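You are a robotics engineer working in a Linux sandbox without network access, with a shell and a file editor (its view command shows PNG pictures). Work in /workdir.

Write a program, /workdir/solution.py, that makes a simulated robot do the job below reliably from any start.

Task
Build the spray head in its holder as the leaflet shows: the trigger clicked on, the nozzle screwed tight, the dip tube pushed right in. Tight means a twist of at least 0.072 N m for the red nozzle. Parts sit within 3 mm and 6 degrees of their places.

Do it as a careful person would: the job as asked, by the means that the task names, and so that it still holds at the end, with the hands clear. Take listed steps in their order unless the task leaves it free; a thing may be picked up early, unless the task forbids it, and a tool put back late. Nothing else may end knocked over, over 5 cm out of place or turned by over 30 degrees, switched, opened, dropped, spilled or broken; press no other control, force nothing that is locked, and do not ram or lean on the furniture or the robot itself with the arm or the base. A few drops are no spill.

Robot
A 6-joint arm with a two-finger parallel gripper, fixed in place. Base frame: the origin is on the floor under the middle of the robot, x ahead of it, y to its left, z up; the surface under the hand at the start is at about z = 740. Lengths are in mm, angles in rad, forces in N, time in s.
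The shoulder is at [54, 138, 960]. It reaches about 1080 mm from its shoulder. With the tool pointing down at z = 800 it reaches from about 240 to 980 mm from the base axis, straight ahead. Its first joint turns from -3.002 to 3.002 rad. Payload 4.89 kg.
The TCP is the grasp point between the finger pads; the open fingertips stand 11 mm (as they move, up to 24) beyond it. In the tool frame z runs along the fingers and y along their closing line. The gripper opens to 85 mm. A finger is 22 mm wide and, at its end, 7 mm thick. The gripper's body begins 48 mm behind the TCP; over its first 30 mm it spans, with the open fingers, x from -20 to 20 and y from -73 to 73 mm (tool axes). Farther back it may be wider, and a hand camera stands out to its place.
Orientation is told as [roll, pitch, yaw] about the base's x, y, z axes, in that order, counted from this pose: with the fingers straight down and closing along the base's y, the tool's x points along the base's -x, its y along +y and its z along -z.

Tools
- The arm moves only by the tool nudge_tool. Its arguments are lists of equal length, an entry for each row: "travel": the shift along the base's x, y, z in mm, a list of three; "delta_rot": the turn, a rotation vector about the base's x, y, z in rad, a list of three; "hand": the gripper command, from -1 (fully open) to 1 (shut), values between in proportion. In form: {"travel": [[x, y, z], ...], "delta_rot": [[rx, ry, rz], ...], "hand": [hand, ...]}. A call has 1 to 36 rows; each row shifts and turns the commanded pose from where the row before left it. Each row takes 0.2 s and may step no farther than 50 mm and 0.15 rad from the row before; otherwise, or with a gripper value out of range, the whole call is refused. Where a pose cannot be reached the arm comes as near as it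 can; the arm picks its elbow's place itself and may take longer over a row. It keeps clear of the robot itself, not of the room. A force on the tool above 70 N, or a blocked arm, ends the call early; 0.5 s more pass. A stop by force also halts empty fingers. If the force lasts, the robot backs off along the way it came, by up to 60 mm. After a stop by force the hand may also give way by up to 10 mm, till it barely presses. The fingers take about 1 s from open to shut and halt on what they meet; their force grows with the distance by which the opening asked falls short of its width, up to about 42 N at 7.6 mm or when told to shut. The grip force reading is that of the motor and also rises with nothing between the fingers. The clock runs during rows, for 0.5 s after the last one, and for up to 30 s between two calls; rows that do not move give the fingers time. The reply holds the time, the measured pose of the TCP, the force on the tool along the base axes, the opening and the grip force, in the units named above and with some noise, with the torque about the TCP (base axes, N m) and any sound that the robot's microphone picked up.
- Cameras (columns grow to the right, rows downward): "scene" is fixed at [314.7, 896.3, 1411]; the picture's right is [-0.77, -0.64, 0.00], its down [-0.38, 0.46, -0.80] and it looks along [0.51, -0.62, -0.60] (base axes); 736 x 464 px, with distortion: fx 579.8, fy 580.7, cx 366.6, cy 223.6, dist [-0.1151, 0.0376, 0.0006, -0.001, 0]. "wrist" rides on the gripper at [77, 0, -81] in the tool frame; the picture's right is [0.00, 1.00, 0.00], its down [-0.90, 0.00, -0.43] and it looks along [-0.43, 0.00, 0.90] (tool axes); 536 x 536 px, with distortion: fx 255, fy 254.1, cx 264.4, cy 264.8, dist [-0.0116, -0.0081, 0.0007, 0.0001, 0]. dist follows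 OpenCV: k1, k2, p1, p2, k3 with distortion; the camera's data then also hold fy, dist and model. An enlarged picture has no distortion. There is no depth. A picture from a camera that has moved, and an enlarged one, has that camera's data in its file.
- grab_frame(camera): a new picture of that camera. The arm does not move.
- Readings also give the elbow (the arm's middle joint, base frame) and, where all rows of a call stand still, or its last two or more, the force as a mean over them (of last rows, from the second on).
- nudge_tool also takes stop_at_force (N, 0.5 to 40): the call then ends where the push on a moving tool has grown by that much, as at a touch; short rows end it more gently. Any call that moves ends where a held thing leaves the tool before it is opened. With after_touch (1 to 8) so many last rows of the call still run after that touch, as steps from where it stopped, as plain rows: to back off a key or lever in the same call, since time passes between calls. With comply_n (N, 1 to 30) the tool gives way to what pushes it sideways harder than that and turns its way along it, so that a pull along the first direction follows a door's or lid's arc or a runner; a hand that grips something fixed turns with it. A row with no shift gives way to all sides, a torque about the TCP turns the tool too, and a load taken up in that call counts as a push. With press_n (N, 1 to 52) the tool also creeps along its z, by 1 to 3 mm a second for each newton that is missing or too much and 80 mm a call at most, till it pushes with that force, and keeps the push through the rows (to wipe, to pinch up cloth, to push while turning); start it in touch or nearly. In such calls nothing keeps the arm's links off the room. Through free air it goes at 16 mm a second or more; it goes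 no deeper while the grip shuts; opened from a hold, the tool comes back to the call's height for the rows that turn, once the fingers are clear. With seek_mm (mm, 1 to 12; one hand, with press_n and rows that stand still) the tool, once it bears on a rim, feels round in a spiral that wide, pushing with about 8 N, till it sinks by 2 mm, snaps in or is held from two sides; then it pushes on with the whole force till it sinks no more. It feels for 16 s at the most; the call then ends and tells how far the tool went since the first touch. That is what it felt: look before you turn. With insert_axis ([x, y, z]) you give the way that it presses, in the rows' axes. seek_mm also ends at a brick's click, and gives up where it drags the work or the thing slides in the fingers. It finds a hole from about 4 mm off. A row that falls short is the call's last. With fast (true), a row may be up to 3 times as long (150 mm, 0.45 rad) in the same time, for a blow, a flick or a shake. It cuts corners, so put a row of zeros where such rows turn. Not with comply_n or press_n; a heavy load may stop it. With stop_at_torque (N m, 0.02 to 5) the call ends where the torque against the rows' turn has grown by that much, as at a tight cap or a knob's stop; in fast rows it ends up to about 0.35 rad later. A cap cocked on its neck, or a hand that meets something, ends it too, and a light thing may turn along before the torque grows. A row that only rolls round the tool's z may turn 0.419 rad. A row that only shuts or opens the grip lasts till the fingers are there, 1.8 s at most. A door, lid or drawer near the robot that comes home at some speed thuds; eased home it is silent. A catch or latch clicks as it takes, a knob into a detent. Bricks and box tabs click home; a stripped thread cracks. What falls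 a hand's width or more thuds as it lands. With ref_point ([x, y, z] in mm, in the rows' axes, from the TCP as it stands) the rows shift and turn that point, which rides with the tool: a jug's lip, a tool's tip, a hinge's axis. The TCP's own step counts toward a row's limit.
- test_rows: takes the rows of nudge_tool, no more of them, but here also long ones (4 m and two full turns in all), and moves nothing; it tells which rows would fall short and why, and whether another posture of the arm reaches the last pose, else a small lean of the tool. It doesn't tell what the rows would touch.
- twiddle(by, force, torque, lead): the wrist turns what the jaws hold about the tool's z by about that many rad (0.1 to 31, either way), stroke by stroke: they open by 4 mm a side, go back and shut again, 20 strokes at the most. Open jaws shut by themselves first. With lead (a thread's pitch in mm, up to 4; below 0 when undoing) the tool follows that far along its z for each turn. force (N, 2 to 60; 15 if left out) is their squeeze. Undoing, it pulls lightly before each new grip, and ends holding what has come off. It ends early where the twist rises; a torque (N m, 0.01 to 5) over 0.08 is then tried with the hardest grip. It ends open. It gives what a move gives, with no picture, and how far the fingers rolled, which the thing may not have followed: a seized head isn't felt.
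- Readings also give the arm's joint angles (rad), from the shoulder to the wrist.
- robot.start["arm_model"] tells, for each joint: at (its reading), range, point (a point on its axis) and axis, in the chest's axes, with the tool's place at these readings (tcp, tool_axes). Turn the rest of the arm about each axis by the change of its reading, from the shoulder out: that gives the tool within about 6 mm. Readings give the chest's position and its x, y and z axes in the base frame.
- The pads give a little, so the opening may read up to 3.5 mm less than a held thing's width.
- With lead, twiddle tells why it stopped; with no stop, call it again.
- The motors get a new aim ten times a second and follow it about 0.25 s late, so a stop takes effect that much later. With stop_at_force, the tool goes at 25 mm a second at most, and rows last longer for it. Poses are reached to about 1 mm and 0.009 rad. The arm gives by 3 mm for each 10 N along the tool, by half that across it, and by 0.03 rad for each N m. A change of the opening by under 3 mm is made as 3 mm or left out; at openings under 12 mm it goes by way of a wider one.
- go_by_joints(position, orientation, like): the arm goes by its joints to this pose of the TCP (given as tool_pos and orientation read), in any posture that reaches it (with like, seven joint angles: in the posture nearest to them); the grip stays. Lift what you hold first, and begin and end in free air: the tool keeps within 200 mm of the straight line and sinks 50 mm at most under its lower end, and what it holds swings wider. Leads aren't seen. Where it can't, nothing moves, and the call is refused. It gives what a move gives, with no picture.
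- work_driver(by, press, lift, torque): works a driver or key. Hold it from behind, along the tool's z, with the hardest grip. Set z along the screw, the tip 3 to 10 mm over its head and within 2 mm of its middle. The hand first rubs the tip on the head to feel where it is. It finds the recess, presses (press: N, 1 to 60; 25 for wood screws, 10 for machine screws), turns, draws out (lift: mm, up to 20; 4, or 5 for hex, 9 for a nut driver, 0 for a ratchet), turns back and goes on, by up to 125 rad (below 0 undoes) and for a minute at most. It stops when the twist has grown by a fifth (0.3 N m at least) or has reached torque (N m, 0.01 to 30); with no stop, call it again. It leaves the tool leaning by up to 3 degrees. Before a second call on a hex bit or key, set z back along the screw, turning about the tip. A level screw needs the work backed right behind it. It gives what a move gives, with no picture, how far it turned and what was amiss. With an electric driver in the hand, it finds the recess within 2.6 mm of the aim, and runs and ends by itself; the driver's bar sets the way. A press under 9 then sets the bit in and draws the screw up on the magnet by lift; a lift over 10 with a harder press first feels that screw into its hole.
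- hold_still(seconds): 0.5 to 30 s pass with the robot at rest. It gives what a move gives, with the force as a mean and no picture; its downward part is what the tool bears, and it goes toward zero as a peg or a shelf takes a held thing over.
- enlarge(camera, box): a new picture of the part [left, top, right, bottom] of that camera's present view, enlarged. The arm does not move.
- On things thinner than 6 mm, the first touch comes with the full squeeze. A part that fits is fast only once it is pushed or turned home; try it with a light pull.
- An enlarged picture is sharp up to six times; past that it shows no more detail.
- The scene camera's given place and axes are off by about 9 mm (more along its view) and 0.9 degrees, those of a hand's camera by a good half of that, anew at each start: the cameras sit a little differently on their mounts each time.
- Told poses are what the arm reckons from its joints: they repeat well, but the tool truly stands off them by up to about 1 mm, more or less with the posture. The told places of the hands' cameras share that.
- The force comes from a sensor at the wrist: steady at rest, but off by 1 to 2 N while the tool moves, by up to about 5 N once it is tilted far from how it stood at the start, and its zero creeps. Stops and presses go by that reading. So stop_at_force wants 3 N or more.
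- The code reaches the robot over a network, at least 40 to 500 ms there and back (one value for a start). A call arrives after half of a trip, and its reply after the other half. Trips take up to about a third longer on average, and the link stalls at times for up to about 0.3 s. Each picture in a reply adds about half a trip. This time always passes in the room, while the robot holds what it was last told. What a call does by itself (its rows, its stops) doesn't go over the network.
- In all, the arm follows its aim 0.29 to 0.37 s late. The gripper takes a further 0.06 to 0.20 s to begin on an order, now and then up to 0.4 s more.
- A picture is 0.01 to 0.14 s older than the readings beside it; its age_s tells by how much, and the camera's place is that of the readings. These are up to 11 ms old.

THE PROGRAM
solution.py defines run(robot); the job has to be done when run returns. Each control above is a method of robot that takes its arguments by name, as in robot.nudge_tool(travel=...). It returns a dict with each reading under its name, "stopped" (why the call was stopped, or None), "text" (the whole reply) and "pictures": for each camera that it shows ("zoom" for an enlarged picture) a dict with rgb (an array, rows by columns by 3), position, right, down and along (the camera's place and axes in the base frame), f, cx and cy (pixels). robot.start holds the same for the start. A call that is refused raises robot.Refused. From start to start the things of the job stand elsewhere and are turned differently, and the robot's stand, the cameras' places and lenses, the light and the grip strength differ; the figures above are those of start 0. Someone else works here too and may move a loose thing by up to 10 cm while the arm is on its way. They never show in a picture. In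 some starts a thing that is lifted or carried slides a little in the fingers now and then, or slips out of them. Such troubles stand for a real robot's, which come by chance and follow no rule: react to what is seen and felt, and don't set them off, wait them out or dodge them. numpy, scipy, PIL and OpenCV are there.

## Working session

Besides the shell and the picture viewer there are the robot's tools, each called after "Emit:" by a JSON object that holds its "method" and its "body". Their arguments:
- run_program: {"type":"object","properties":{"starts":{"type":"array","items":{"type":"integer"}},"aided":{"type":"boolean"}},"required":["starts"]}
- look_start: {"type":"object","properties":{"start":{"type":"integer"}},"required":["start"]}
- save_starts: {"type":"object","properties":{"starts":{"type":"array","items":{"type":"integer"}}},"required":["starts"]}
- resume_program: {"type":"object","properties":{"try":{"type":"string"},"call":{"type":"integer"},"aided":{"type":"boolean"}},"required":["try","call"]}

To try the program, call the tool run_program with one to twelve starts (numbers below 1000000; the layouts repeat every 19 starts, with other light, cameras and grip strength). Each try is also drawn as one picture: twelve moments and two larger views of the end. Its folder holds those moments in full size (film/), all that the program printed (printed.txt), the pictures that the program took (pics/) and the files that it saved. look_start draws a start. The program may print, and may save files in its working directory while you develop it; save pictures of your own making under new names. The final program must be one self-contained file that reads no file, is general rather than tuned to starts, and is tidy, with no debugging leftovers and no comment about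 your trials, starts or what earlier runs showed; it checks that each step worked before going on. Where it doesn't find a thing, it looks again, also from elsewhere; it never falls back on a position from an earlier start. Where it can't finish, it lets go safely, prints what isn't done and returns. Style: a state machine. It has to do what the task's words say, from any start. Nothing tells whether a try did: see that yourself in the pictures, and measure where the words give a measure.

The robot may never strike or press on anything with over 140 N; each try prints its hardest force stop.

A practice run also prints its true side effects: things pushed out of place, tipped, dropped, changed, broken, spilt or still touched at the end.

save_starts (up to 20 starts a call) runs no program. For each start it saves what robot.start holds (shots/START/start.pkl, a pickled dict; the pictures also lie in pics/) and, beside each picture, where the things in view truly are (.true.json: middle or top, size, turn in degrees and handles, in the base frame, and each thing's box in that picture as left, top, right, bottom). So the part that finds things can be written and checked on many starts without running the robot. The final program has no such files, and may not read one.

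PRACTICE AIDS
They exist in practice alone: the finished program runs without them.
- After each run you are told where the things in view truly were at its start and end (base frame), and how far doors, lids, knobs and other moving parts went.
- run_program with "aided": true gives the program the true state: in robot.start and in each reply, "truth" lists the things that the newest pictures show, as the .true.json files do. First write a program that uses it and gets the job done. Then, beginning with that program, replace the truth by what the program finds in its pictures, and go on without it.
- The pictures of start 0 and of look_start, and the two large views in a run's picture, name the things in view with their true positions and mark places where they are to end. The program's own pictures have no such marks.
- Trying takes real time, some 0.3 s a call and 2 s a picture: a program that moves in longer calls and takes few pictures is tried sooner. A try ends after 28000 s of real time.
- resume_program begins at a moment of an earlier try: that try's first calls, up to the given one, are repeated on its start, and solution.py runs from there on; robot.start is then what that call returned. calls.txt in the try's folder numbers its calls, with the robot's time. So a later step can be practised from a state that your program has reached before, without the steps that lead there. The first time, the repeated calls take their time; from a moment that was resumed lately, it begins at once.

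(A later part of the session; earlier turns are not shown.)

Emit:
{"method": "run_program", "body": {"starts": [19,20,21,22,23,24,25,26,27,28], "aided": true}}

```text
start 19: the program ran to its end; ended at 22 s after 18 calls; force stops 0; side effects: none; picture: runs/006_start19/film.png
truly, at the start (base frame, mm): spray head holder middle [768.0, 337.0, 772.0], turned 44.0 degrees; pump body middle [829.0, 519.0, 785.0], turned -112.0 degrees; steel spring middle [850.0, 79.0, 756.0], turned 36.0 degrees; blue piston middle [605.0, 269.0, 761.0], turned -31.0 degrees; orange swirl pin middle [779.0, 202.0, 759.0], turned 38.0 degrees; white dip tube middle [679.0, 194.0, 757.0], turned -170.0 degrees; green trigger middle [705.0, 527.0, 757.0], turned 171.0 degrees; red nozzle middle [810.0, 110.0, 760.0], turned -90.0 degrees
truly, at the end (base frame, mm): spray head holder middle [768.0, 337.0, 772.0], turned 44.0 degrees; pump body middle [829.0, 519.0, 785.0], turned -112.0 degrees; steel spring middle [850.0, 79.0, 756.0], turned 36.0 degrees; blue piston middle [605.0, 269.0, 761.0], turned -31.0 degrees; orange swirl pin middle [779.0, 202.0, 759.0], turned 38.0 degrees; white dip tube middle [679.0, 194.0, 757.0], turned -170.0 degrees; green trigger middle [705.0, 527.0, 757.0], turned 171.0 degrees; red nozzle middle [810.0, 110.0, 760.0], turned -90.0 degrees; leaflet middle [997.0, 462.0, 873.0], turned -93.0 degrees; blue work board middle [720.0, 370.0, 755.0], turned -90.0 degrees; orange t-shirt middle [936.0, 823.0, 770.0], its own corners (two of the hem, then the upper outer ends) [[904.0, 812.0, 748.0], [930.0, 805.0, 741.0], [994.0, 737.0, 741.0], [909.0, 923.0, 742.0]], the middle of its top edge [980.0, 840.0, 742.0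], 22% lying open
[725.  360.  748.7] 0.7177703548645772
[-2.50000e-02  5.72961e+02 -2.50000e-02] [-0.024, 0.328, 0.0, 1.59, 1.918, 1.571, -0.024]
[-1.80000e-02  7.47391e+02 -1.80000e-02] [-0.017, 0.803, 0.0, 0.836, 1.639, 1.571, -0.017]
[2.75000e-01 7.96674e+02 2.73000e-01] [0.276, 1.014, 0.0, 0.45, 1.464, 1.571, 0.274]
[3.44000e-01 6.51895e+02 3.42000e-01] [0.344, 0.529, 0.0, 1.295, 1.826, 1.571, 0.342]
[6.21000e-01 7.91001e+02 6.19000e-01] [0.621, 0.979, 0.0, 0.51, 1.491, 1.571, 0.62]
[5.57000e-01 7.99678e+02 2.56000e-01] [0.557, 1.079, 0.0, 0.417, 1.662, 1.613, 0.257]

start 20: the program ran to its end; ended at 22 s after 18 calls; force stops 0; side effects: none; picture: runs/006_start20/film.png
truly, at the start (base frame, mm): spray head holder middle [586.0, 299.0, 772.0], turned 125.0 degrees; pump body middle [741.0, 481.0, 785.0], turned 73.0 degrees; steel spring middle [636.0, -9.0, 756.0], turned 131.0 degrees; blue piston middle [742.0, 185.0, 761.0], turned -160.0 degrees; orange swirl pin middle [672.0, 77.0, 759.0], turned -151.0 degrees; white dip tube middle [539.0, 62.0, 762.0], turned 46.0 degrees; green trigger middle [572.0, 468.0, 757.0], turned -12.0 degrees; red nozzle middle [743.0, 1.0, 760.0], turned -143.0 degrees; blue work board middle [620.0, 270.0, 755.0], turned -90.0 degrees; leaflet middle [907.0, 234.0, 873.0], turned -84.0 degrees
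truly, at the end (base frame, mm): spray head holder middle [586.0, 299.0, 772.0], turned 125.0 degrees; pump body middle [741.0, 481.0, 785.0], turned 73.0 degrees; steel spring middle [636.0, -9.0, 756.0], turned 131.0 degrees; blue piston middle [742.0, 185.0, 761.0], turned -160.0 degrees; orange swirl pin middle [672.0, 77.0, 759.0], turned -151.0 degrees; white dip tube middle [539.0, 62.0, 762.0], turned 46.0 degrees; green trigger middle [572.0, 468.0, 757.0], turned -12.0 degrees; red nozzle middle [743.0, 1.0, 760.0], turned -143.0 degrees; orange t-shirt middle [836.0, 723.0, 770.0], its own corners (two of the hem, then the upper outer ends) [[804.0, 712.0, 748.0], [830.0, 705.0, 741.0], [894.0, 637.0, 741.0], [809.0, 823.0, 742.0]], the middle of its top edge [880.0, 740.0, 742.0], 22% lying open; leaflet middle [907.0, 234.0, 873.0], turned -84.0 degrees; blue work board middle [620.0, 270.0, 755.0], turned -90.0 degrees
[620.  280.  748.7] 0.6827580637589025
[-1.90000e-01  4.71098e+02 -1.90000e-01] [-0.19, 0.063, 0.0, 1.915, 1.977, 1.571, -0.19]
[-1.37000e-01  6.40935e+02 -1.37000e-01] [-0.136, 0.499, 0.0, 1.342, 1.84, 1.571, -0.136]
[2.04000e-01 6.90324e+02 2.04000e-01] [0.204, 0.63, 0.0, 1.131, 1.761, 1.571, 0.204]
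[2.73000e-01 5.33177e+02 2.73000e-01] [0.274, 0.229, 0.0, 1.723, 1.951, 1.571, 0.274]
[6.16000e-01 6.68457e+02 6.16000e-01] [0.616, 0.571, 0.0, 1.229, 1.798, 1.571, 0.616]
[4.88000e-01 8.02357e+02 4.88000e-01] [0.489, 1.047, 0.0, 0.379, 1.426, 1.571, 0.489]

start 21: the program ran to its end; ended at 22 s after 18 calls; force stops 0; side effects: none; picture: runs/006_start21/film.png
truly, at the start (base frame, mm): spray head holder middle [735.0, 361.0, 772.0], turned 93.0 degrees; pump body middle [815.0, 511.0, 785.0], turned 16.0 degrees; steel spring middle [666.0, 44.0, 756.0], turned 173.0 degrees; blue piston middle [844.0, 228.0, 761.0], turned -86.0 degrees; orange swirl pin middle [696.0, 94.0, 759.0], turned 144.0 degrees; white dip tube middle [585.0, 76.0, 752.0], turned 120.0 degrees; green trigger middle [689.0, 532.0, 757.0], turned -165.0 degrees; red nozzle middle [789.0, 52.0, 760.0], turned 165.0 degrees
truly, at the end (base frame, mm): spray head holder middle [735.0, 361.0, 772.0], turned 93.0 degrees; pump body middle [815.0, 511.0, 785.0], turned 16.0 degrees; steel spring middle [666.0, 44.0, 756.0], turned 173.0 degrees; orange swirl pin middle [696.0, 94.0, 759.0], turned 144.0 degrees; white dip tube middle [585.0, 76.0, 752.0], turned 120.0 degrees; green trigger middle [689.0, 532.0, 757.0], turned -165.0 degrees; red nozzle middle [789.0, 52.0, 760.0], turned 165.0 degrees; blue work board middle [720.0, 320.0, 755.0], turned -90.0 degrees; orange t-shirt middle [936.0, 773.0, 770.0], its own corners (two of the hem, then the upper outer ends) [[904.0, 762.0, 748.0], [930.0, 755.0, 741.0], [994.0, 687.0, 741.0], [909.0, 873.0, 742.0]], the middle of its top edge [980.0, 790.0, 742.0], 22% lying open; leaflet middle [1031.0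, 340.0, 873.0], turned -95.0 degrees
[705.  325.  748.7] 0.6268930376083458
[-8.20000e-02  5.49179e+02 -8.20000e-02] [-0.082, 0.271, 0.0, 1.669, 1.943, 1.573, -0.082]
[-6.30000e-02  7.22674e+02 -6.30000e-02] [-0.063, 0.728, 0.0, 0.972, 1.7, 1.573, -0.063]
[2.3500e-01 7.8088e+02 2.3500e-01] [0.236, 0.934, 0.0, 0.6, 1.536, 1.573, 0.236]
[3.02000e-01 6.19359e+02 3.02000e-01] [0.302, 0.447, 0.0, 1.422, 1.871, 1.571, 0.302]
[6.00000e-01 7.54488e+02 6.00000e-01] [0.6, 0.829, 0.0, 0.792, 1.621, 1.571, 0.6]
[ 5.04000e-01  8.07356e+02 -9.60000e-02] [0.504, 1.108, 0.0, 0.316, 1.491, 1.562, -0.096]

start 22: the program ran to its end; ended at 21 s after 18 calls; force stops 0; side effects: none; picture: runs/006_start22/film.png
truly, at the start (base frame, mm): spray head holder middle [590.0, 320.0, 772.0], turned -90.0 degrees; pump body middle [584.0, 638.0, 785.0], turned 101.0 degrees; steel spring middle [718.0, 302.0, 746.0], turned 132.0 degrees; blue piston middle [549.0, 135.0, 761.0], turned 53.0 degrees; orange swirl pin middle [702.0, 252.0, 759.0], turned -17.0 degrees; white dip tube middle [489.0, 179.0, 766.0], turned 82.0 degrees; green trigger middle [495.0, 513.0, 765.0], turned -90.0 degrees; red nozzle middle [725.0, 16.0, 750.0], turned -114.0 degrees; blue work board middle [570.0, 320.0, 755.0], turned -90.0 degrees
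truly, at the end (base frame, mm): spray head holder middle [590.0, 320.0, 772.0], turned -90.0 degrees; pump body middle [584.0, 638.0, 785.0], turned 101.0 degrees; steel spring middle [718.0, 302.0, 746.0], turned 132.0 degrees; blue piston middle [549.0, 135.0, 761.0], turned 53.0 degrees; orange swirl pin middle [702.0, 252.0, 759.0], turned -17.0 degrees; white dip tube middle [489.0, 179.0, 766.0], turned 82.0 degrees; green trigger middle [495.0, 513.0, 765.0], turned -90.0 degrees; red nozzle middle [725.0, 16.0, 750.0], turned -114.0 degrees; leaflet middle [851.0, 344.0, 873.0], turned -97.0 degrees; orange t-shirt middle [786.0, 773.0, 770.0], its own corners (two of the hem, then the upper outer ends) [[754.0, 762.0, 748.0], [780.0, 755.0, 741.0], [844.0, 687.0, 741.0], [759.0, 873.0, 742.0]], the middle of its top edge [830.0, 790.0, 742.0], 22% lying open; blue work board middle [570.0, 320.0, 755.0], turned -90.0 degrees
[580.  315.  748.7] 0.6856656713303093
[-1.31000e-01  4.41564e+02 -1.31000e-01] [-0.129, -0.023, 0.0, 2.004, 1.979, 1.571, -0.131]
[-8.90000e-02  6.07647e+02 -8.90000e-02] [-0.089, 0.415, 0.0, 1.468, 1.881, 1.573, -0.089]
[2.64000e-01 6.69946e+02 2.64000e-01] [0.265, 0.574, 0.0, 1.222, 1.798, 1.573, 0.264]
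[3.56000e-01 5.18743e+02 3.56000e-01] [0.356, 0.192, 0.0, 1.768, 1.962, 1.573, 0.356]
[  0.69  667.726   0.69 ] [0.689, 0.571, 0.0, 1.23, 1.799, 1.573, 0.689]
[5.47000e-01 7.94215e+02 5.47000e-01] [0.546, 0.997, 0.0, 0.476, 1.473, 1.571, 0.546]

start 23: the program ran to its end; ended at 21 s after 18 calls; force stops 0; side effects: none; picture: runs/006_start23/film.png
truly, at the start (base frame, mm): spray head holder middle [620.0, 342.0, 772.0], turned 89.0 degrees; pump body middle [713.0, 656.0, 785.0], turned 51.0 degrees; steel spring middle [587.0, 94.0, 756.0], turned -96.0 degrees; blue piston middle [754.0, 179.0, 761.0], turned 113.0 degrees; orange swirl pin middle [506.0, 288.0, 759.0], turned -90.0 degrees; white dip tube middle [517.0, 158.0, 752.0], turned 175.0 degrees; green trigger middle [593.0, 599.0, 757.0], turned 132.0 degrees; red nozzle middle [722.0, 124.0, 760.0], turned 89.0 degrees
truly, at the end (base frame, mm): spray head holder middle [620.0, 342.0, 772.0], turned 89.0 degrees; pump body middle [713.0, 656.0, 785.0], turned 51.0 degrees; steel spring middle [587.0, 94.0, 756.0], turned -96.0 degrees; blue piston middle [754.0, 179.0, 761.0], turned 113.0 degrees; orange swirl pin middle [506.0, 288.0, 759.0], turned -90.0 degrees; white dip tube middle [517.0, 158.0, 752.0], turned 175.0 degrees; green trigger middle [593.0, 599.0, 757.0], turned 132.0 degrees; red nozzle middle [722.0, 124.0, 760.0], turned 89.0 degrees; orange t-shirt middle [836.0, 823.0, 770.0], its own corners (two of the hem, then the upper outer ends) [[804.0, 812.0, 748.0], [830.0, 805.0, 741.0], [894.0, 737.0, 741.0], [809.0, 923.0, 742.0]], the middle of its top edge [880.0, 840.0, 742.0], 22% lying open; leaflet middle [925.0, 454.0, 873.0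], turned -98.0 degrees; blue work board middle [620.0, 370.0, 755.0], turned -90.0 degrees
[615.  405.  748.7] 0.5424626661066838
[6.10000e-02 4.87859e+02 6.30000e-02] [0.061, 0.11, 0.0, 1.864, 1.974, 1.571, 0.063]
[4.50000e-02 6.52766e+02 4.70000e-02] [0.045, 0.531, 0.0, 1.293, 1.824, 1.571, 0.047]
[3.64000e-01 7.37839e+02 3.66000e-01] [0.365, 0.773, 0.0, 0.892, 1.665, 1.573, 0.367]
[4.73000e-01 5.92004e+02 4.75000e-01] [0.473, 0.375, 0.0, 1.525, 1.902, 1.573, 0.475]
[7.49000e-01 7.53206e+02 7.51000e-01] [0.749, 0.824, 0.0, 0.799, 1.623, 1.573, 0.75]
[6.70000e-01 8.07017e+02 6.71000e-01] [0.67, 1.107, 0.0, 0.316, 1.471, 1.609, 0.672]

start 24: the program ran to its end; ended at 21 s after 18 calls; force stops 0; side effects: none; picture: runs/006_start24/film.png
truly, at the start (base frame, mm): spray head holder middle [574.0, 315.0, 772.0], turned -61.0 degrees; pump body middle [607.0, 584.0, 785.0], turned -18.0 degrees; steel spring middle [457.0, 68.0, 756.0], turned -154.0 degrees; blue piston middle [481.0, 130.0, 761.0], turned -3.0 degrees; orange swirl pin middle [492.0, 96.0, 759.0], turned 115.0 degrees; white dip tube middle [466.0, 173.0, 752.0], turned -174.0 degrees; green trigger middle [523.0, 514.0, 757.0], turned 165.0 degrees; red nozzle middle [728.0, 58.0, 750.0], turned 89.0 degrees; blue work board middle [565.0, 317.0, 755.0], turned -90.0 degrees
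truly, at the end (base frame, mm): spray head holder middle [574.0, 315.0, 772.0], turned -61.0 degrees; pump body middle [607.0, 584.0, 785.0], turned -18.0 degrees; steel spring middle [457.0, 68.0, 756.0], turned -154.0 degrees; blue piston middle [481.0, 130.0, 761.0], turned -3.0 degrees; orange swirl pin middle [492.0, 96.0, 759.0], turned 115.0 degrees; white dip tube middle [466.0, 173.0, 752.0], turned -174.0 degrees; green trigger middle [523.0, 514.0, 757.0], turned 165.0 degrees; red nozzle middle [728.0, 58.0, 750.0], turned 89.0 degrees; leaflet middle [866.0, 402.0, 873.0], turned -95.0 degrees; orange t-shirt middle [786.0, 773.0, 770.0], its own corners (two of the hem, then the upper outer ends) [[754.0, 762.0, 748.0], [780.0, 755.0, 741.0], [844.0, 687.0, 741.0], [759.0, 873.0, 742.0]], the middle of its top edge [830.0, 790.0, 742.0], 22% lying open; blue work board middle [565.0, 317.0, 755.0], turned -90.0 degrees
[545.  325.  748.7] 0.6372668904461907
[-1.16000e-01  4.14981e+02 -1.18000e-01] [-0.115, -0.103, 0.0, 2.079, 1.976, 1.571, -0.117]
[-8.00000e-02  5.76688e+02 -8.20000e-02] [-0.08, 0.339, 0.0, 1.576, 1.915, 1.573, -0.082]
[2.92000e-01 6.44486e+02 2.90000e-01] [0.291, 0.51, 0.0, 1.326, 1.836, 1.573, 0.29]
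[3.97000e-01 4.99166e+02 3.95000e-01] [0.396, 0.14, 0.0, 1.831, 1.974, 1.573, 0.396]
[  0.733 654.355   0.731] [0.733, 0.536, 0.0, 1.286, 1.822, 1.574, 0.731]
[5.80000e-01 7.75051e+02 5.78000e-01] [0.579, 0.908, 0.0, 0.648, 1.555, 1.573, 0.578]

start 25: the program ran to its end; ended at 27 s after 18 calls; force stops 0; side effects: none; picture: runs/006_start25/film.png
truly, at the start (base frame, mm): spray head holder middle [634.0, 350.0, 772.0], turned 36.0 degrees; pump body middle [639.0, 610.0, 785.0], turned 179.0 degrees; steel spring middle [610.0, 44.0, 756.0], turned 6.0 degrees; blue piston middle [741.0, 159.0, 761.0], turned -18.0 degrees; orange swirl pin middle [602.0, 115.0, 759.0], turned -53.0 degrees; white dip tube middle [541.0, 182.0, 754.0], turned -172.0 degrees; green trigger middle [529.0, 554.0, 757.0], turned 81.0 degrees; red nozzle middle [672.0, 70.0, 760.0], turned 20.0 degrees; blue work board middle [613.0, 321.0, 755.0], turned -90.0 degrees; leaflet middle [891.0, 269.0, 873.0], turned -84.0 degrees
truly, at the end (base frame, mm): spray head holder middle [634.0, 350.0, 772.0], turned 36.0 degrees; pump body middle [639.0, 610.0, 785.0], turned 179.0 degrees; steel spring middle [610.0, 44.0, 756.0], turned 6.0 degrees; blue piston middle [741.0, 159.0, 761.0], turned -18.0 degrees; orange swirl pin middle [602.0, 115.0, 759.0], turned -53.0 degrees; white dip tube middle [541.0, 182.0, 754.0], turned -172.0 degrees; green trigger middle [529.0, 554.0, 757.0], turned 81.0 degrees; red nozzle middle [672.0, 70.0, 760.0], turned 20.0 degrees; orange t-shirt middle [836.0, 773.0, 770.0], its own corners (two of the hem, then the upper outer ends) [[804.0, 762.0, 748.0], [830.0, 755.0, 741.0], [894.0, 687.0, 741.0], [809.0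, 873.0, 742.0]], the middle of its top edge [880.0, 790.0, 742.0], 22% lying open; leaflet middle [891.0, 269.0, 873.0], turned -84.0 degrees; blue work board middle [613.0, 321.0, 755.0], turned -90.0 degrees
[620.  300.  748.7] 0.6353384087778986
[-1.49000e-01  4.72538e+02 -1.49000e-01] [-0.15, 0.066, 0.0, 1.913, 1.979, 1.571, -0.148]
[-1.08000e-01  6.41811e+02 -1.08000e-01] [-0.108, 0.504, 0.0, 1.337, 1.841, 1.571, -0.106]
[2.29000e-01 6.97427e+02 2.29000e-01] [0.229, 0.651, 0.0, 1.1, 1.751, 1.571, 0.229]
[3.07000e-01 5.41896e+02 3.07000e-01] [0.307, 0.251, 0.0, 1.695, 1.948, 1.571, 0.307]
[6.3900e-01 6.8108e+02 6.3900e-01] [0.639, 0.607, 0.0, 1.173, 1.78, 1.573, 0.639]
[5.18000e-01 8.01576e+02 5.18000e-01] [0.518, 1.044, 0.0, 0.393, 1.436, 1.571, 0.518]

start 26: the program ran to its end; ended at 25 s after 18 calls; force stops 0; side effects: none; picture: runs/006_start26/film.png
truly, at the start (base frame, mm): spray head holder middle [790.0, 420.0, 772.0], turned -90.0 degrees; pump body middle [851.0, 687.0, 785.0], turned -99.0 degrees; steel spring middle [738.0, 162.0, 756.0], turned 31.0 degrees; blue piston middle [848.0, 198.0, 761.0], turned -54.0 degrees; orange swirl pin middle [861.0, 406.0, 759.0], turned 137.0 degrees; white dip tube middle [660.0, 188.0, 754.0], turned 106.0 degrees; green trigger middle [717.0, 644.0, 757.0], turned -55.0 degrees; red nozzle middle [841.0, 143.0, 760.0], turned 155.0 degrees
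truly, at the end (base frame, mm): spray head holder middle [790.0, 420.0, 772.0], turned -90.0 degrees; pump body middle [851.0, 687.0, 785.0], turned -99.0 degrees; steel spring middle [738.0, 162.0, 756.0], turned 31.0 degrees; blue piston middle [848.0, 198.0, 761.0], turned -54.0 degrees; orange swirl pin middle [861.0, 406.0, 759.0], turned 137.0 degrees; white dip tube middle [660.0, 188.0, 754.0], turned 106.0 degrees; green trigger middle [717.0, 644.0, 757.0], turned -55.0 degrees; red nozzle middle [841.0, 143.0, 760.0], turned 155.0 degrees; blue work board middle [770.0, 420.0, 755.0], turned -90.0 degrees; leaflet middle [1068.0, 469.0, 873.0], turned -102.0 degrees; orange t-shirt middle [986.0, 873.0, 770.0], its own corners (two of the hem, then the upper outer ends) [[954.0, 862.0, 748.0], [980.0, 855.0, 741.0], [1044.0, 787.0, 741.0], [959.0, 973.0, 742.0]], the middle of its top edge [1030.0, 890.0, 742.0], 22% lying open
[780.  420.  748.7] 0.6081831709830295
[6.90000e-02 6.34339e+02 6.90000e-02] [0.07, 0.483, 0.0, 1.367, 1.85, 1.571, 0.068]
[5.40000e-02 8.08276e+02 5.40000e-02] [0.054, 1.091, 0.0, 0.297, 1.386, 1.571, 0.054]
[3.49000e-01 7.98819e+02 3.50000e-01] [0.349, 1.049, 0.0, 0.429, 1.539, 1.592, 0.351]
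[3.94000e-01 7.24667e+02 3.96000e-01] [0.394, 0.731, 0.0, 0.962, 1.695, 1.576, 0.396]
[7.04000e-01 8.03239e+02 7.03000e-01] [0.703, 1.075, 0.0, 0.375, 1.501, 1.616, 0.703]
[ 5.48000e-01  7.97953e+02 -5.10000e-02] [0.548, 1.115, 0.0, 0.438, 1.881, 1.559, -0.051]

start 27: the program ran to its end; ended at 18 s after 18 calls; force stops 0; side effects: none; picture: runs/006_start27/film.png
truly, at the start (base frame, mm): spray head holder middle [699.0, 351.0, 772.0], turned -78.0 degrees; pump body middle [687.0, 553.0, 785.0], turned 6.0 degrees; steel spring middle [615.0, 41.0, 756.0], turned -123.0 degrees; blue piston middle [546.0, 182.0, 761.0], turned 37.0 degrees; orange swirl pin middle [725.0, 88.0, 759.0], turned 81.0 degrees; white dip tube middle [590.0, 138.0, 764.0], turned -90.0 degrees; green trigger middle [631.0, 500.0, 757.0], turned 5.0 degrees; red nozzle middle [834.0, 38.0, 750.0], turned -95.0 degrees
truly, at the end (base frame, mm): spray head holder middle [699.0, 351.0, 772.0], turned -78.0 degrees; pump body middle [687.0, 553.0, 785.0], turned 6.0 degrees; steel spring middle [615.0, 41.0, 756.0], turned -123.0 degrees; blue piston middle [546.0, 182.0, 761.0], turned 37.0 degrees; orange swirl pin middle [725.0, 88.0, 759.0], turned 81.0 degrees; white dip tube middle [590.0, 138.0, 764.0], turned -90.0 degrees; green trigger middle [631.0, 500.0, 757.0], turned 5.0 degrees; red nozzle middle [834.0, 38.0, 750.0], turned -95.0 degrees; orange t-shirt middle [886.0, 773.0, 770.0], its own corners (two of the hem, then the upper outer ends) [[854.0, 762.0, 748.0], [880.0, 755.0, 741.0], [944.0, 687.0, 741.0], [859.0, 873.0, 742.0]], the middle of its top edge [930.0, 790.0, 742.0], 22% lying open; blue work board middle [670.0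, 320.0, 755.0], turned -90.0 degrees; leaflet middle [929.0, 315.0, 873.0], turned -91.0 degrees
[675.  325.  748.7] 0.670397614787523
[-8.70000e-02  5.24285e+02 -8.70000e-02] [-0.087, 0.204, 0.0, 1.752, 1.957, 1.573, -0.087]
[-6.60000e-02  6.96084e+02 -6.60000e-02] [-0.066, 0.648, 0.0, 1.105, 1.752, 1.571, -0.065]
[2.46000e-01 7.54899e+02 2.46000e-01] [0.246, 0.829, 0.0, 0.787, 1.618, 1.573, 0.246]
[3.18000e-01 5.96435e+02 3.18000e-01] [0.319, 0.389, 0.0, 1.508, 1.897, 1.573, 0.319]
[6.2200e-01 7.3429e+02 6.2200e-01] [0.623, 0.761, 0.0, 0.909, 1.672, 1.571, 0.623]
[5.54000e-01 7.95911e+02 5.53000e-01] [0.553, 1.033, 0.0, 0.459, 1.55, 1.602, 0.553]

start 28: the program ran to its end; ended at 21 s after 18 calls; force stops 0; side effects: none; picture: runs/006_start28/film.png
truly, at the start (base frame, mm): spray head holder middle [694.0, 381.0, 772.0], turned -79.0 degrees; pump body middle [758.0, 617.0, 785.0], turned 82.0 degrees; steel spring middle [526.0, 58.0, 747.0], turned 177.0 degrees; blue piston middle [791.0, 160.0, 761.0], turned -124.0 degrees; orange swirl pin middle [635.0, 172.0, 759.0], turned 150.0 degrees; white dip tube middle [572.0, 84.0, 765.0], turned 71.0 degrees; green trigger middle [595.0, 513.0, 765.0], turned -90.0 degrees; red nozzle middle [761.0, 47.0, 760.0], turned -113.0 degrees
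truly, at the end (base frame, mm): spray head holder middle [694.0, 381.0, 772.0], turned -79.0 degrees; pump body middle [758.0, 617.0, 785.0], turned 82.0 degrees; steel spring middle [526.0, 58.0, 747.0], turned 177.0 degrees; blue piston middle [791.0, 160.0, 761.0], turned -124.0 degrees; orange swirl pin middle [635.0, 172.0, 759.0], turned 150.0 degrees; white dip tube middle [572.0, 84.0, 765.0], turned 71.0 degrees; green trigger middle [595.0, 513.0, 765.0], turned -90.0 degrees; red nozzle middle [761.0, 47.0, 760.0], turned -113.0 degrees; orange t-shirt middle [886.0, 773.0, 770.0], its own corners (two of the hem, then the upper outer ends) [[854.0, 762.0, 748.0], [880.0, 755.0, 741.0], [944.0, 687.0, 741.0], [859.0, 873.0, 742.0]], the middle of its top edge [930.0, 790.0, 742.0], 22% lying open; blue work board middle [670.0, 320.0, 755.0], turned -90.0 degrees; leaflet middle [959.0, 266.0, 873.0], turned -79.0 degrees
[695.  340.  748.7] 0.6085511186455019
[-5.70000e-02  5.44031e+02 -5.70000e-02] [-0.058, 0.255, 0.0, 1.688, 1.943, 1.573, -0.058]
[-4.300e-02  7.168e+02 -4.300e-02] [-0.044, 0.707, 0.0, 1.004, 1.71, 1.573, -0.044]
[2.58000e-01 7.78627e+02 2.58000e-01] [0.257, 0.922, 0.0, 0.621, 1.539, 1.573, 0.258]
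[3.31000e-01 6.19978e+02 3.31000e-01] [0.332, 0.447, 0.0, 1.422, 1.869, 1.573, 0.332]
[6.23000e-01 7.58715e+02 6.23000e-01] [0.623, 0.843, 0.0, 0.761, 1.602, 1.571, 0.623]
[ 5.25000e-01  8.09208e+02 -7.60000e-02] [0.525, 1.129, 0.0, 0.274, 1.468, 1.564, -0.075]
```

Emit:
{"method": "run_program", "body": {"starts": [29,30,31,32,33,34,35,36,37], "aided": true}}

```text
start 29: the program ran to its end; ended at 21 s after 18 calls; force stops 0; side effects: none; picture: runs/007_start29/film.png
truly, at the start (base frame, mm): spray head holder middle [534.0, 311.0, 772.0], turned -18.0 degrees; pump body middle [663.0, 537.0, 785.0], turned -54.0 degrees; steel spring middle [438.0, 71.0, 756.0], turned -47.0 degrees; blue piston middle [681.0, 93.0, 761.0], turned -52.0 degrees; orange swirl pin middle [563.0, 175.0, 759.0], turned -161.0 degrees; white dip tube middle [466.0, 139.0, 752.0], turned 147.0 degrees; green trigger middle [495.0, 513.0, 765.0], turned -90.0 degrees; red nozzle middle [697.0, -20.0, 750.0], turned -141.0 degrees; blue work board middle [570.0, 320.0, 755.0], turned -90.0 degrees
truly, at the end (base frame, mm): spray head holder middle [534.0, 311.0, 772.0], turned -18.0 degrees; pump body middle [663.0, 537.0, 785.0], turned -54.0 degrees; steel spring middle [438.0, 71.0, 756.0], turned -47.0 degrees; blue piston middle [681.0, 93.0, 761.0], turned -52.0 degrees; orange swirl pin middle [563.0, 175.0, 759.0], turned -161.0 degrees; white dip tube middle [466.0, 139.0, 752.0], turned 147.0 degrees; green trigger middle [495.0, 513.0, 765.0], turned -90.0 degrees; red nozzle middle [697.0, -20.0, 750.0], turned -141.0 degrees; leaflet middle [873.0, 413.0, 873.0], turned -90.0 degrees; orange t-shirt middle [786.0, 773.0,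 770.0], its own corners (two of the hem, then the upper outer ends) [[754.0, 762.0, 748.0], [780.0, 755.0, 741.0], [844.0, 687.0, 741.0], [759.0, 873.0, 742.0]], the middle of its top edge [830.0, 790.0, 742.0], 22% lying open; blue work board middle [570.0, 320.0, 755.0], turned -90.0 degrees
[575.  295.  748.7] 0.5942292435377522
[-1.76000e-01  4.35532e+02 -1.76000e-01] [-0.175, -0.042, 0.0, 2.021, 1.977, 1.569, -0.175]
[-1.22000e-01  6.00803e+02 -1.22000e-01] [-0.122, 0.4, 0.0, 1.491, 1.888, 1.571, -0.122]
[2.38000e-01 6.57666e+02 2.38000e-01] [0.239, 0.543, 0.0, 1.274, 1.815, 1.571, 0.237]
[3.24000e-01 5.06426e+02 3.24000e-01] [0.325, 0.159, 0.0, 1.808, 1.967, 1.571, 0.325]
[  0.672 650.755   0.672] [0.672, 0.525, 0.0, 1.3, 1.824, 1.571, 0.672]
[5.29000e-01 7.78063e+02 5.29000e-01] [0.529, 0.922, 0.0, 0.623, 1.541, 1.571, 0.529]

start 30: the program ran to its end; ended at 21 s after 18 calls; force stops 0; side effects: none; picture: runs/007_start30/film.png
truly, at the start (base frame, mm): spray head holder middle [637.0, 264.0, 772.0], turned -106.0 degrees; pump body middle [717.0, 513.0, 785.0], turned 84.0 degrees; steel spring middle [595.0, 17.0, 756.0], turned -142.0 degrees; blue piston middle [589.0, 119.0, 761.0], turned -30.0 degrees; orange swirl pin middle [665.0, 54.0, 759.0], turned -133.0 degrees; white dip tube middle [496.0, 163.0, 754.0], turned -109.0 degrees; green trigger middle [576.0, 440.0, 757.0], turned -53.0 degrees; red nozzle middle [763.0, -8.0, 750.0], turned -89.0 degrees; blue work board middle [612.0, 272.0, 755.0], turned -91.0 degrees
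truly, at the end (base frame, mm): spray head holder middle [637.0, 264.0, 772.0], turned -106.0 degrees; pump body middle [717.0, 513.0, 785.0], turned 84.0 degrees; steel spring middle [595.0, 17.0, 756.0], turned -142.0 degrees; blue piston middle [589.0, 119.0, 761.0], turned -30.0 degrees; orange swirl pin middle [665.0, 54.0, 759.0], turned -133.0 degrees; white dip tube middle [496.0, 163.0, 754.0], turned -109.0 degrees; green trigger middle [576.0, 440.0, 757.0], turned -53.0 degrees; red nozzle middle [763.0, -8.0, 750.0], turned -89.0 degrees; orange t-shirt middle [836.0, 723.0, 770.0], its own corners (two of the hem, then the upper outer ends) [[804.0, 712.0, 748.0], [830.0, 705.0, 741.0], [894.0, 637.0, 741.0], [809.0, 823.0, 742.0]], the middle of its top edge [880.0, 740.0, 742.0], 22% lying open; leaflet middle [933.0, 263.0, 873.0], turned -82.0 degrees; blue work board middle [612.0, 272.0, 755.0], turned -91.0 degrees
[610.  285.  748.7] 0.6718885804440743
[-1.85000e-01  4.62543e+02 -1.87000e-01] [-0.185, 0.04, 0.0, 1.941, 1.983, 1.569, -0.185]
[-1.32000e-01  6.31942e+02 -1.34000e-01] [-0.133, 0.476, 0.0, 1.375, 1.854, 1.571, -0.133]
[2.14000e-01 6.83279e+02 2.12000e-01] [0.213, 0.611, 0.0, 1.162, 1.777, 1.571, 0.213]
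[2.86000e-01 5.26966e+02 2.84000e-01] [0.286, 0.215, 0.0, 1.742, 1.96, 1.571, 0.284]
[6.30000e-01 6.64955e+02 6.28000e-01] [0.63, 0.564, 0.0, 1.243, 1.806, 1.571, 0.63]
[4.98000e-01 7.98471e+02 4.98000e-01] [0.497, 1.019, 0.0, 0.436, 1.456, 1.571, 0.497]

start 31: the program ran to its end; ended at 22 s after 18 calls; force stops 0; side effects: none; picture: runs/007_start31/film.png
truly, at the start (base frame, mm): spray head holder middle [711.0, 327.0, 772.0], turned 27.0 degrees; pump body middle [747.0, 625.0, 785.0], turned 166.0 degrees; steel spring middle [614.0, 45.0, 756.0], turned -40.0 degrees; blue piston middle [586.0, 185.0, 761.0], turned 16.0 degrees; orange swirl pin middle [831.0, 162.0, 759.0], turned 61.0 degrees; white dip tube middle [610.0, 130.0, 753.0], turned 8.0 degrees; green trigger middle [645.0, 513.0, 765.0], turned -90.0 degrees; red nozzle middle [880.0, 18.0, 750.0], turned 91.0 degrees; blue work board middle [720.0, 320.0, 755.0], turned -90.0 degrees
truly, at the end (base frame, mm): spray head holder middle [711.0, 327.0, 772.0], turned 27.0 degrees; pump body middle [747.0, 625.0, 785.0], turned 166.0 degrees; steel spring middle [614.0, 45.0, 756.0], turned -40.0 degrees; blue piston middle [586.0, 185.0, 761.0], turned 16.0 degrees; orange swirl pin middle [831.0, 162.0, 759.0], turned 61.0 degrees; white dip tube middle [610.0, 130.0, 753.0], turned 8.0 degrees; green trigger middle [645.0, 513.0, 765.0], turned -90.0 degrees; red nozzle middle [880.0, 18.0, 750.0], turned 91.0 degrees; blue work board middle [720.0, 320.0, 755.0], turned -90.0 degrees; orange t-shirt middle [936.0, 773.0, 770.0], its own corners (two of the hem, then the upper outer ends) [[904.0, 762.0, 748.0], [930.0, 755.0, 741.0], [994.0, 687.0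, 741.0], [909.0, 873.0, 742.0]], the middle of its top edge [980.0, 790.0, 742.0], 22% lying open; leaflet middle [1026.0, 322.0, 873.0], turned -88.0 degrees
[720.  330.  748.7] 0.6970794585579024
[-7.50000e-02  5.63556e+02 -7.50000e-02] [-0.075, 0.307, 0.0, 1.621, 1.927, 1.571, -0.075]
[-5.60000e-02  7.38486e+02 -5.60000e-02] [-0.056, 0.773, 0.0, 0.888, 1.66, 1.571, -0.056]
[2.37000e-01 7.96296e+02 2.37000e-01] [0.237, 1.009, 0.0, 0.456, 1.464, 1.571, 0.236]
[3.02000e-01 6.33505e+02 3.02000e-01] [0.302, 0.482, 0.0, 1.368, 1.852, 1.571, 0.302]
[5.95000e-01 7.67867e+02 5.93000e-01] [0.595, 0.878, 0.0, 0.702, 1.58, 1.571, 0.593]
[5.25000e-01 8.01415e+02 2.23000e-01] [0.525, 1.079, 0.0, 0.396, 1.587, 1.602, 0.222]

start 32: the program ran to its end; ended at 18 s after 18 calls; force stops 0; side effects: none; picture: runs/007_start32/film.png
truly, at the start (base frame, mm): spray head holder middle [576.0, 338.0, 772.0], turned -95.0 degrees; pump body middle [638.0, 666.0, 785.0], turned 0.0 degrees; steel spring middle [482.0, 95.0, 756.0], turned 60.0 degrees; blue piston middle [652.0, 267.0, 761.0], turned -104.0 degrees; orange swirl pin middle [530.0, 149.0, 759.0], turned -135.0 degrees; white dip tube middle [443.0, 327.0, 753.0], turned -79.0 degrees; green trigger middle [506.0, 594.0, 757.0], turned 129.0 degrees; red nozzle middle [637.0, 95.0, 760.0], turned 48.0 degrees; blue work board middle [570.0, 370.0, 755.0], turned -90.0 degrees
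truly, at the end (base frame, mm): spray head holder middle [576.0, 338.0, 772.0], turned -95.0 degrees; pump body middle [638.0, 666.0, 785.0], turned 0.0 degrees; steel spring middle [482.0, 95.0, 756.0], turned 60.0 degrees; blue piston middle [652.0, 267.0, 761.0], turned -104.0 degrees; orange swirl pin middle [530.0, 149.0, 759.0], turned -135.0 degrees; white dip tube middle [443.0, 327.0, 753.0], turned -79.0 degrees; green trigger middle [506.0, 594.0, 757.0], turned 129.0 degrees; red nozzle middle [637.0, 95.0, 760.0], turned 48.0 degrees; leaflet middle [845.0, 457.0, 873.0], turned -89.0 degrees; orange t-shirt middle [786.0, 823.0, 770.0], its own corners (two of the hem, then the upper outer ends) [[754.0, 812.0, 748.0], [780.0, 805.0, 741.0], [844.0, 737.0, 741.0], [759.0, 923.0, 742.0]], the middle of its top edge [830.0, 840.0, 742.0], 22% lying open; blue work board middle [570.0, 370.0, 755.0], turned -90.0 degrees
[590.  370.  748.7] 0.7086064780654232
[-9.00000e-03  4.59873e+02 -1.10000e-02] [-0.01, 0.03, 0.0, 1.95, 1.979, 1.571, -0.01]
[-6.00000e-03  6.24568e+02 -8.00000e-03] [-0.007, 0.457, 0.0, 1.403, 1.861, 1.571, -0.007]
[3.3200e-01 7.0203e+02 3.3000e-01] [0.332, 0.663, 0.0, 1.077, 1.74, 1.573, 0.33]
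[4.39000e-01 5.55257e+02 4.37000e-01] [0.44, 0.284, 0.0, 1.649, 1.936, 1.571, 0.438]
[  0.736 713.334   0.734] [0.737, 0.696, 0.0, 1.019, 1.717, 1.573, 0.735]
[6.26000e-01 7.98976e+02 6.24000e-01] [0.625, 1.037, 0.0, 0.426, 1.463, 1.571, 0.625]

start 33: the program ran to its end; ended at 23 s after 18 calls; force stops 0; side effects: none; picture: runs/007_start33/film.png
truly, at the start (base frame, mm): spray head holder middle [672.0, 399.0, 772.0], turned -60.0 degrees; pump body middle [829.0, 559.0, 785.0], turned -37.0 degrees; steel spring middle [863.0, 92.0, 747.0], turned -85.0 degrees; blue piston middle [872.0, 341.0, 747.0], turned 95.0 degrees; orange swirl pin middle [616.0, 140.0, 759.0], turned 170.0 degrees; white dip tube middle [614.0, 251.0, 753.0], turned -2.0 degrees; green trigger middle [641.0, 584.0, 757.0], turned 150.0 degrees; red nozzle middle [821.0, 98.0, 760.0], turned -132.0 degrees
truly, at the end (base frame, mm): spray head holder middle [672.0, 399.0, 772.0], turned -60.0 degrees; pump body middle [829.0, 559.0, 785.0], turned -37.0 degrees; blue piston middle [872.0, 341.0, 747.0], turned 95.0 degrees; orange swirl pin middle [616.0, 140.0, 759.0], turned 170.0 degrees; white dip tube middle [614.0, 251.0, 753.0], turned -2.0 degrees; green trigger middle [641.0, 584.0, 757.0], turned 150.0 degrees; blue work board middle [720.0, 370.0, 755.0], turned -90.0 degrees; orange t-shirt middle [936.0, 823.0, 770.0], its own corners (two of the hem, then the upper outer ends) [[904.0, 812.0, 748.0], [930.0, 805.0, 741.0], [994.0, 737.0, 741.0], [909.0, 923.0, 742.0]], the middle of its top edge [980.0, 840.0, 742.0], 22% lying open; leaflet middle [1034.0, 412.0, 873.0], turned -100.0 degrees
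[725.  370.  748.7] 0.5645962693808028
[-7.00000e-03  5.74694e+02 -5.00000e-03] [-0.007, 0.333, 0.0, 1.585, 1.916, 1.571, -0.005]
[-5.00000e-03  7.48732e+02 -3.00000e-03] [-0.005, 0.808, 0.0, 0.827, 1.634, 1.571, -0.003]
[2.85000e-01 8.01145e+02 2.87000e-01] [0.284, 1.038, 0.0, 0.401, 1.44, 1.569, 0.286]
[3.56000e-01 6.56534e+02 3.58000e-01] [0.356, 0.541, 0.0, 1.278, 1.819, 1.571, 0.358]
[6.30000e-01 7.98302e+02 6.32000e-01] [0.63, 1.019, 0.0, 0.435, 1.454, 1.571, 0.632]
[5.69000e-01 8.06017e+02 2.63000e-01] [0.569, 1.122, 0.0, 0.333, 1.621, 1.62, 0.262]

start 34: the program ran to its end; ended at 19 s after 18 calls; force stops 0; side effects: none; picture: runs/007_start34/film.png
truly, at the start (base frame, mm): spray head holder middle [638.0, 353.0, 772.0], turned -91.0 degrees; pump body middle [715.0, 501.0, 785.0], turned 173.0 degrees; steel spring middle [505.0, 106.0, 756.0], turned -100.0 degrees; blue piston middle [723.0, 231.0, 761.0], turned -24.0 degrees; orange swirl pin middle [491.0, 301.0, 759.0], turned 6.0 degrees; white dip tube middle [475.0, 204.0, 750.0], turned 76.0 degrees; green trigger middle [549.0, 557.0, 757.0], turned -165.0 degrees; red nozzle middle [738.0, 107.0, 760.0], turned 74.0 degrees
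truly, at the end (base frame, mm): spray head holder middle [638.0, 353.0, 772.0], turned -91.0 degrees; pump body middle [715.0, 501.0, 785.0], turned 173.0 degrees; steel spring middle [505.0, 106.0, 756.0], turned -100.0 degrees; blue piston middle [723.0, 231.0, 761.0], turned -24.0 degrees; orange swirl pin middle [491.0, 301.0, 759.0], turned 6.0 degrees; white dip tube middle [475.0, 204.0, 750.0], turned 76.0 degrees; green trigger middle [549.0, 557.0, 757.0], turned -165.0 degrees; red nozzle middle [738.0, 107.0, 760.0], turned 74.0 degrees; orange t-shirt middle [836.0, 823.0, 770.0], its own corners (two of the hem, then the upper outer ends) [[804.0, 812.0, 748.0], [830.0, 805.0, 741.0], [894.0, 737.0, 741.0], [809.0, 923.0, 742.0]], the middle of its top edge [880.0, 840.0, 742.0], 22% lying open; blue work board middle [618.0, 354.0, 755.0], turned -91.0 degrees; leaflet middle [907.0, 302.0, 873.0], turned -100.0 degrees
[620.  360.  748.7] 0.6795133361365735
[-2.70000e-02  4.82066e+02 -2.70000e-02] [-0.028, 0.093, 0.0, 1.883, 1.977, 1.573, -0.028]
[-2.00000e-02  6.49494e+02 -2.00000e-02] [-0.019, 0.524, 0.0, 1.306, 1.829, 1.571, -0.021]
[3.0700e-01 7.2198e+02 3.0700e-01] [0.307, 0.723, 0.0, 0.977, 1.702, 1.571, 0.307]
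[4.03000e-01 5.71333e+02 4.03000e-01] [0.403, 0.325, 0.0, 1.595, 1.922, 1.571, 0.401]
[7.01000e-01 7.24124e+02 7.01000e-01] [0.702, 0.73, 0.0, 0.965, 1.693, 1.571, 0.702]
[6.09000e-01 7.99299e+02 6.09000e-01] [0.609, 1.045, 0.0, 0.421, 1.473, 1.58, 0.609]

start 35: the program ran to its end; ended at 20 s after 18 calls; force stops 0; side effects: none; picture: runs/007_start35/film.png
truly, at the start (base frame, mm): spray head holder middle [628.0, 261.0, 772.0], turned 38.0 degrees; pump body middle [643.0, 516.0, 785.0], turned 120.0 degrees; steel spring middle [769.0, 16.0, 746.0], turned -95.0 degrees; blue piston middle [493.0, 187.0, 761.0], turned 160.0 degrees; orange swirl pin middle [627.0, 109.0, 759.0], turned -138.0 degrees; white dip tube middle [495.0, 72.0, 754.0], turned 98.0 degrees; green trigger middle [536.0, 436.0, 757.0], turned 6.0 degrees; red nozzle middle [715.0, 10.0, 760.0], turned -1.0 degrees
truly, at the end (base frame, mm): spray head holder middle [628.0, 261.0, 772.0], turned 38.0 degrees; pump body middle [643.0, 516.0, 785.0], turned 120.0 degrees; steel spring middle [769.0, 16.0, 746.0], turned -95.0 degrees; blue piston middle [493.0, 187.0, 761.0], turned 160.0 degrees; orange swirl pin middle [627.0, 109.0, 759.0], turned -138.0 degrees; white dip tube middle [495.0, 72.0, 754.0], turned 98.0 degrees; green trigger middle [536.0, 436.0, 757.0], turned 6.0 degrees; red nozzle middle [715.0, 10.0, 760.0], turned -1.0 degrees; orange t-shirt middle [836.0, 723.0, 770.0], its own corners (two of the hem, then the upper outer ends) [[804.0, 712.0, 748.0], [830.0, 705.0, 741.0], [894.0, 637.0, 741.0], [809.0, 823.0, 742.0]], the middle of its top edge [880.0, 740.0, 742.0], 22% lying open; leaflet middle [924.0, 257.0,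 873.0], turned -96.0 degrees; blue work board middle [623.0, 256.0, 755.0], turned -93.0 degrees
[635.  280.  748.7] 0.7471159262024265
[-1.85000e-01  4.84882e+02 -1.85000e-01] [-0.185, 0.101, 0.0, 1.874, 1.974, 1.571, -0.185]
[-1.33000e-01  6.55731e+02 -1.33000e-01] [-0.133, 0.538, 0.0, 1.281, 1.817, 1.571, -0.134]
[2.0000e-01 7.0432e+02 2.0000e-01] [0.201, 0.67, 0.0, 1.065, 1.735, 1.571, 0.199]
[2.66000e-01 5.45317e+02 2.66000e-01] [0.265, 0.26, 0.0, 1.682, 1.943, 1.571, 0.265]
[6.030e-01 6.789e+02 6.030e-01] [0.604, 0.599, 0.0, 1.183, 1.78, 1.571, 0.604]
[4.88000e-01 8.01236e+02 4.88000e-01] [0.489, 1.042, 0.0, 0.396, 1.436, 1.571, 0.489]

start 36: the program ran to its end; ended at 25 s after 18 calls; force stops 0; side effects: none; picture: runs/007_start36/film.png
truly, at the start (base frame, mm): spray head holder middle [740.0, 370.0, 772.0], turned -90.0 degrees; pump body middle [810.0, 650.0, 785.0], turned 76.0 degrees; steel spring middle [867.0, 322.0, 747.0], turned 105.0 degrees; blue piston middle [701.0, 168.0, 761.0], turned -13.0 degrees; orange swirl pin middle [645.0, 224.0, 759.0], turned 41.0 degrees; white dip tube middle [568.0, 195.0, 745.0], turned -91.0 degrees; green trigger middle [682.0, 533.0, 757.0], turned 65.0 degrees; red nozzle middle [841.0, 126.0, 760.0], turned -147.0 degrees
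truly, at the end (base frame, mm): spray head holder middle [740.0, 370.0, 772.0], turned -90.0 degrees; pump body middle [810.0, 650.0, 785.0], turned 76.0 degrees; blue piston middle [701.0, 168.0, 761.0], turned -13.0 degrees; orange swirl pin middle [645.0, 224.0, 759.0], turned 41.0 degrees; white dip tube middle [568.0, 195.0, 745.0], turned -91.0 degrees; green trigger middle [682.0, 533.0, 757.0], turned 65.0 degrees; blue work board middle [720.0, 370.0, 755.0], turned -90.0 degrees; orange t-shirt middle [936.0, 823.0, 770.0], its own corners (two of the hem, then the upper outer ends) [[904.0, 812.0, 748.0], [930.0, 805.0, 741.0], [994.0, 737.0, 741.0], [909.0, 923.0, 742.0]], the middle of its top edge [980.0, 840.0, 742.0], 22% lying open; leaflet middle [1010.0, 340.0, 873.0], turned -96.0 degrees
[715.  390.  748.7] 0.6184380343354613
[2.60000e-02 5.69835e+02 2.80000e-02] [0.026, 0.321, 0.0, 1.6, 1.922, 1.571, 0.028]
[2.0000e-02 7.4181e+02 2.2000e-02] [0.021, 0.785, 0.0, 0.867, 1.651, 1.571, 0.021]
[3.13000e-01 8.00384e+02 3.15000e-01] [0.312, 1.035, 0.0, 0.41, 1.445, 1.571, 0.314]
[3.9000e-01 6.5842e+02 3.9200e-01] [0.389, 0.546, 0.0, 1.269, 1.817, 1.571, 0.391]
[6.57000e-01 8.04789e+02 6.59000e-01] [0.656, 1.061, 0.0, 0.354, 1.415, 1.571, 0.658]
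[ 5.61000e-01  8.04061e+02 -3.90000e-02] [0.56, 1.108, 0.0, 0.361, 1.642, 1.564, -0.038]

start 37: the program ran to its end; ended at 19 s after 18 calls; force stops 0; side effects: none; picture: runs/007_start37/film.png
truly, at the start (base frame, mm): spray head holder middle [657.0, 324.0, 772.0], turned 85.0 degrees; pump body middle [732.0, 589.0, 785.0], turned -26.0 degrees; steel spring middle [550.0, 69.0, 756.0], turned -13.0 degrees; blue piston middle [460.0, 176.0, 747.0], turned -88.0 degrees; orange swirl pin middle [489.0, 237.0, 759.0], turned -39.0 degrees; white dip tube middle [537.0, 118.0, 754.0], turned 13.0 degrees; green trigger middle [537.0, 445.0, 757.0], turned -58.0 degrees; red nozzle middle [734.0, 77.0, 760.0], turned 145.0 degrees; blue work board middle [620.0, 320.0, 755.0], turned -90.0 degrees; leaflet middle [878.0, 270.0, 873.0], turned -89.0 degrees
truly, at the end (base frame, mm): spray head holder middle [657.0, 324.0, 772.0], turned 85.0 degrees; pump body middle [732.0, 589.0, 785.0], turned -26.0 degrees; steel spring middle [550.0, 69.0, 756.0], turned -13.0 degrees; blue piston middle [460.0, 176.0, 747.0], turned -88.0 degrees; orange swirl pin middle [489.0, 237.0, 759.0], turned -39.0 degrees; white dip tube middle [537.0, 118.0, 754.0], turned 13.0 degrees; green trigger middle [537.0, 445.0, 757.0], turned -58.0 degrees; red nozzle middle [734.0, 77.0, 760.0], turned 145.0 degrees; orange t-shirt middle [836.0, 773.0, 770.0], its own corners (two of the hem, then the upper outer ends) [[804.0, 762.0, 748.0], [830.0, 755.0, 741.0], [894.0, 687.0, 741.0], [809.0, 873.0, 742.0]], the middle of its top edge [880.0, 790.0, 742.0], 22% lying open; blue work board middle [620.0, 320.0, 755.0], turned -90.0 degrees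; leaflet middle [878.0, 270.0, 873.0], turned -89.0 degrees
[635.  335.  748.7] 0.6747353582196824
[-7.70000e-02  4.90448e+02 -7.50000e-02] [-0.075, 0.117, 0.0, 1.855, 1.972, 1.569, -0.075]
[-5.50000e-02  6.60412e+02 -5.30000e-02] [-0.056, 0.55, 0.0, 1.264, 1.812, 1.571, -0.054]
[2.70000e-01 7.23702e+02 2.70000e-01] [0.271, 0.728, 0.0, 0.967, 1.695, 1.571, 0.271]
[3.56000e-01 5.70263e+02 3.56000e-01] [0.356, 0.321, 0.0, 1.6, 1.922, 1.571, 0.356]
[6.63000e-01 7.15466e+02 6.65000e-01] [0.663, 0.703, 0.0, 1.011, 1.714, 1.571, 0.663]
[5.64000e-01 8.07526e+02 5.64000e-01] [0.564, 1.094, 0.0, 0.312, 1.407, 1.571, 0.565]
```

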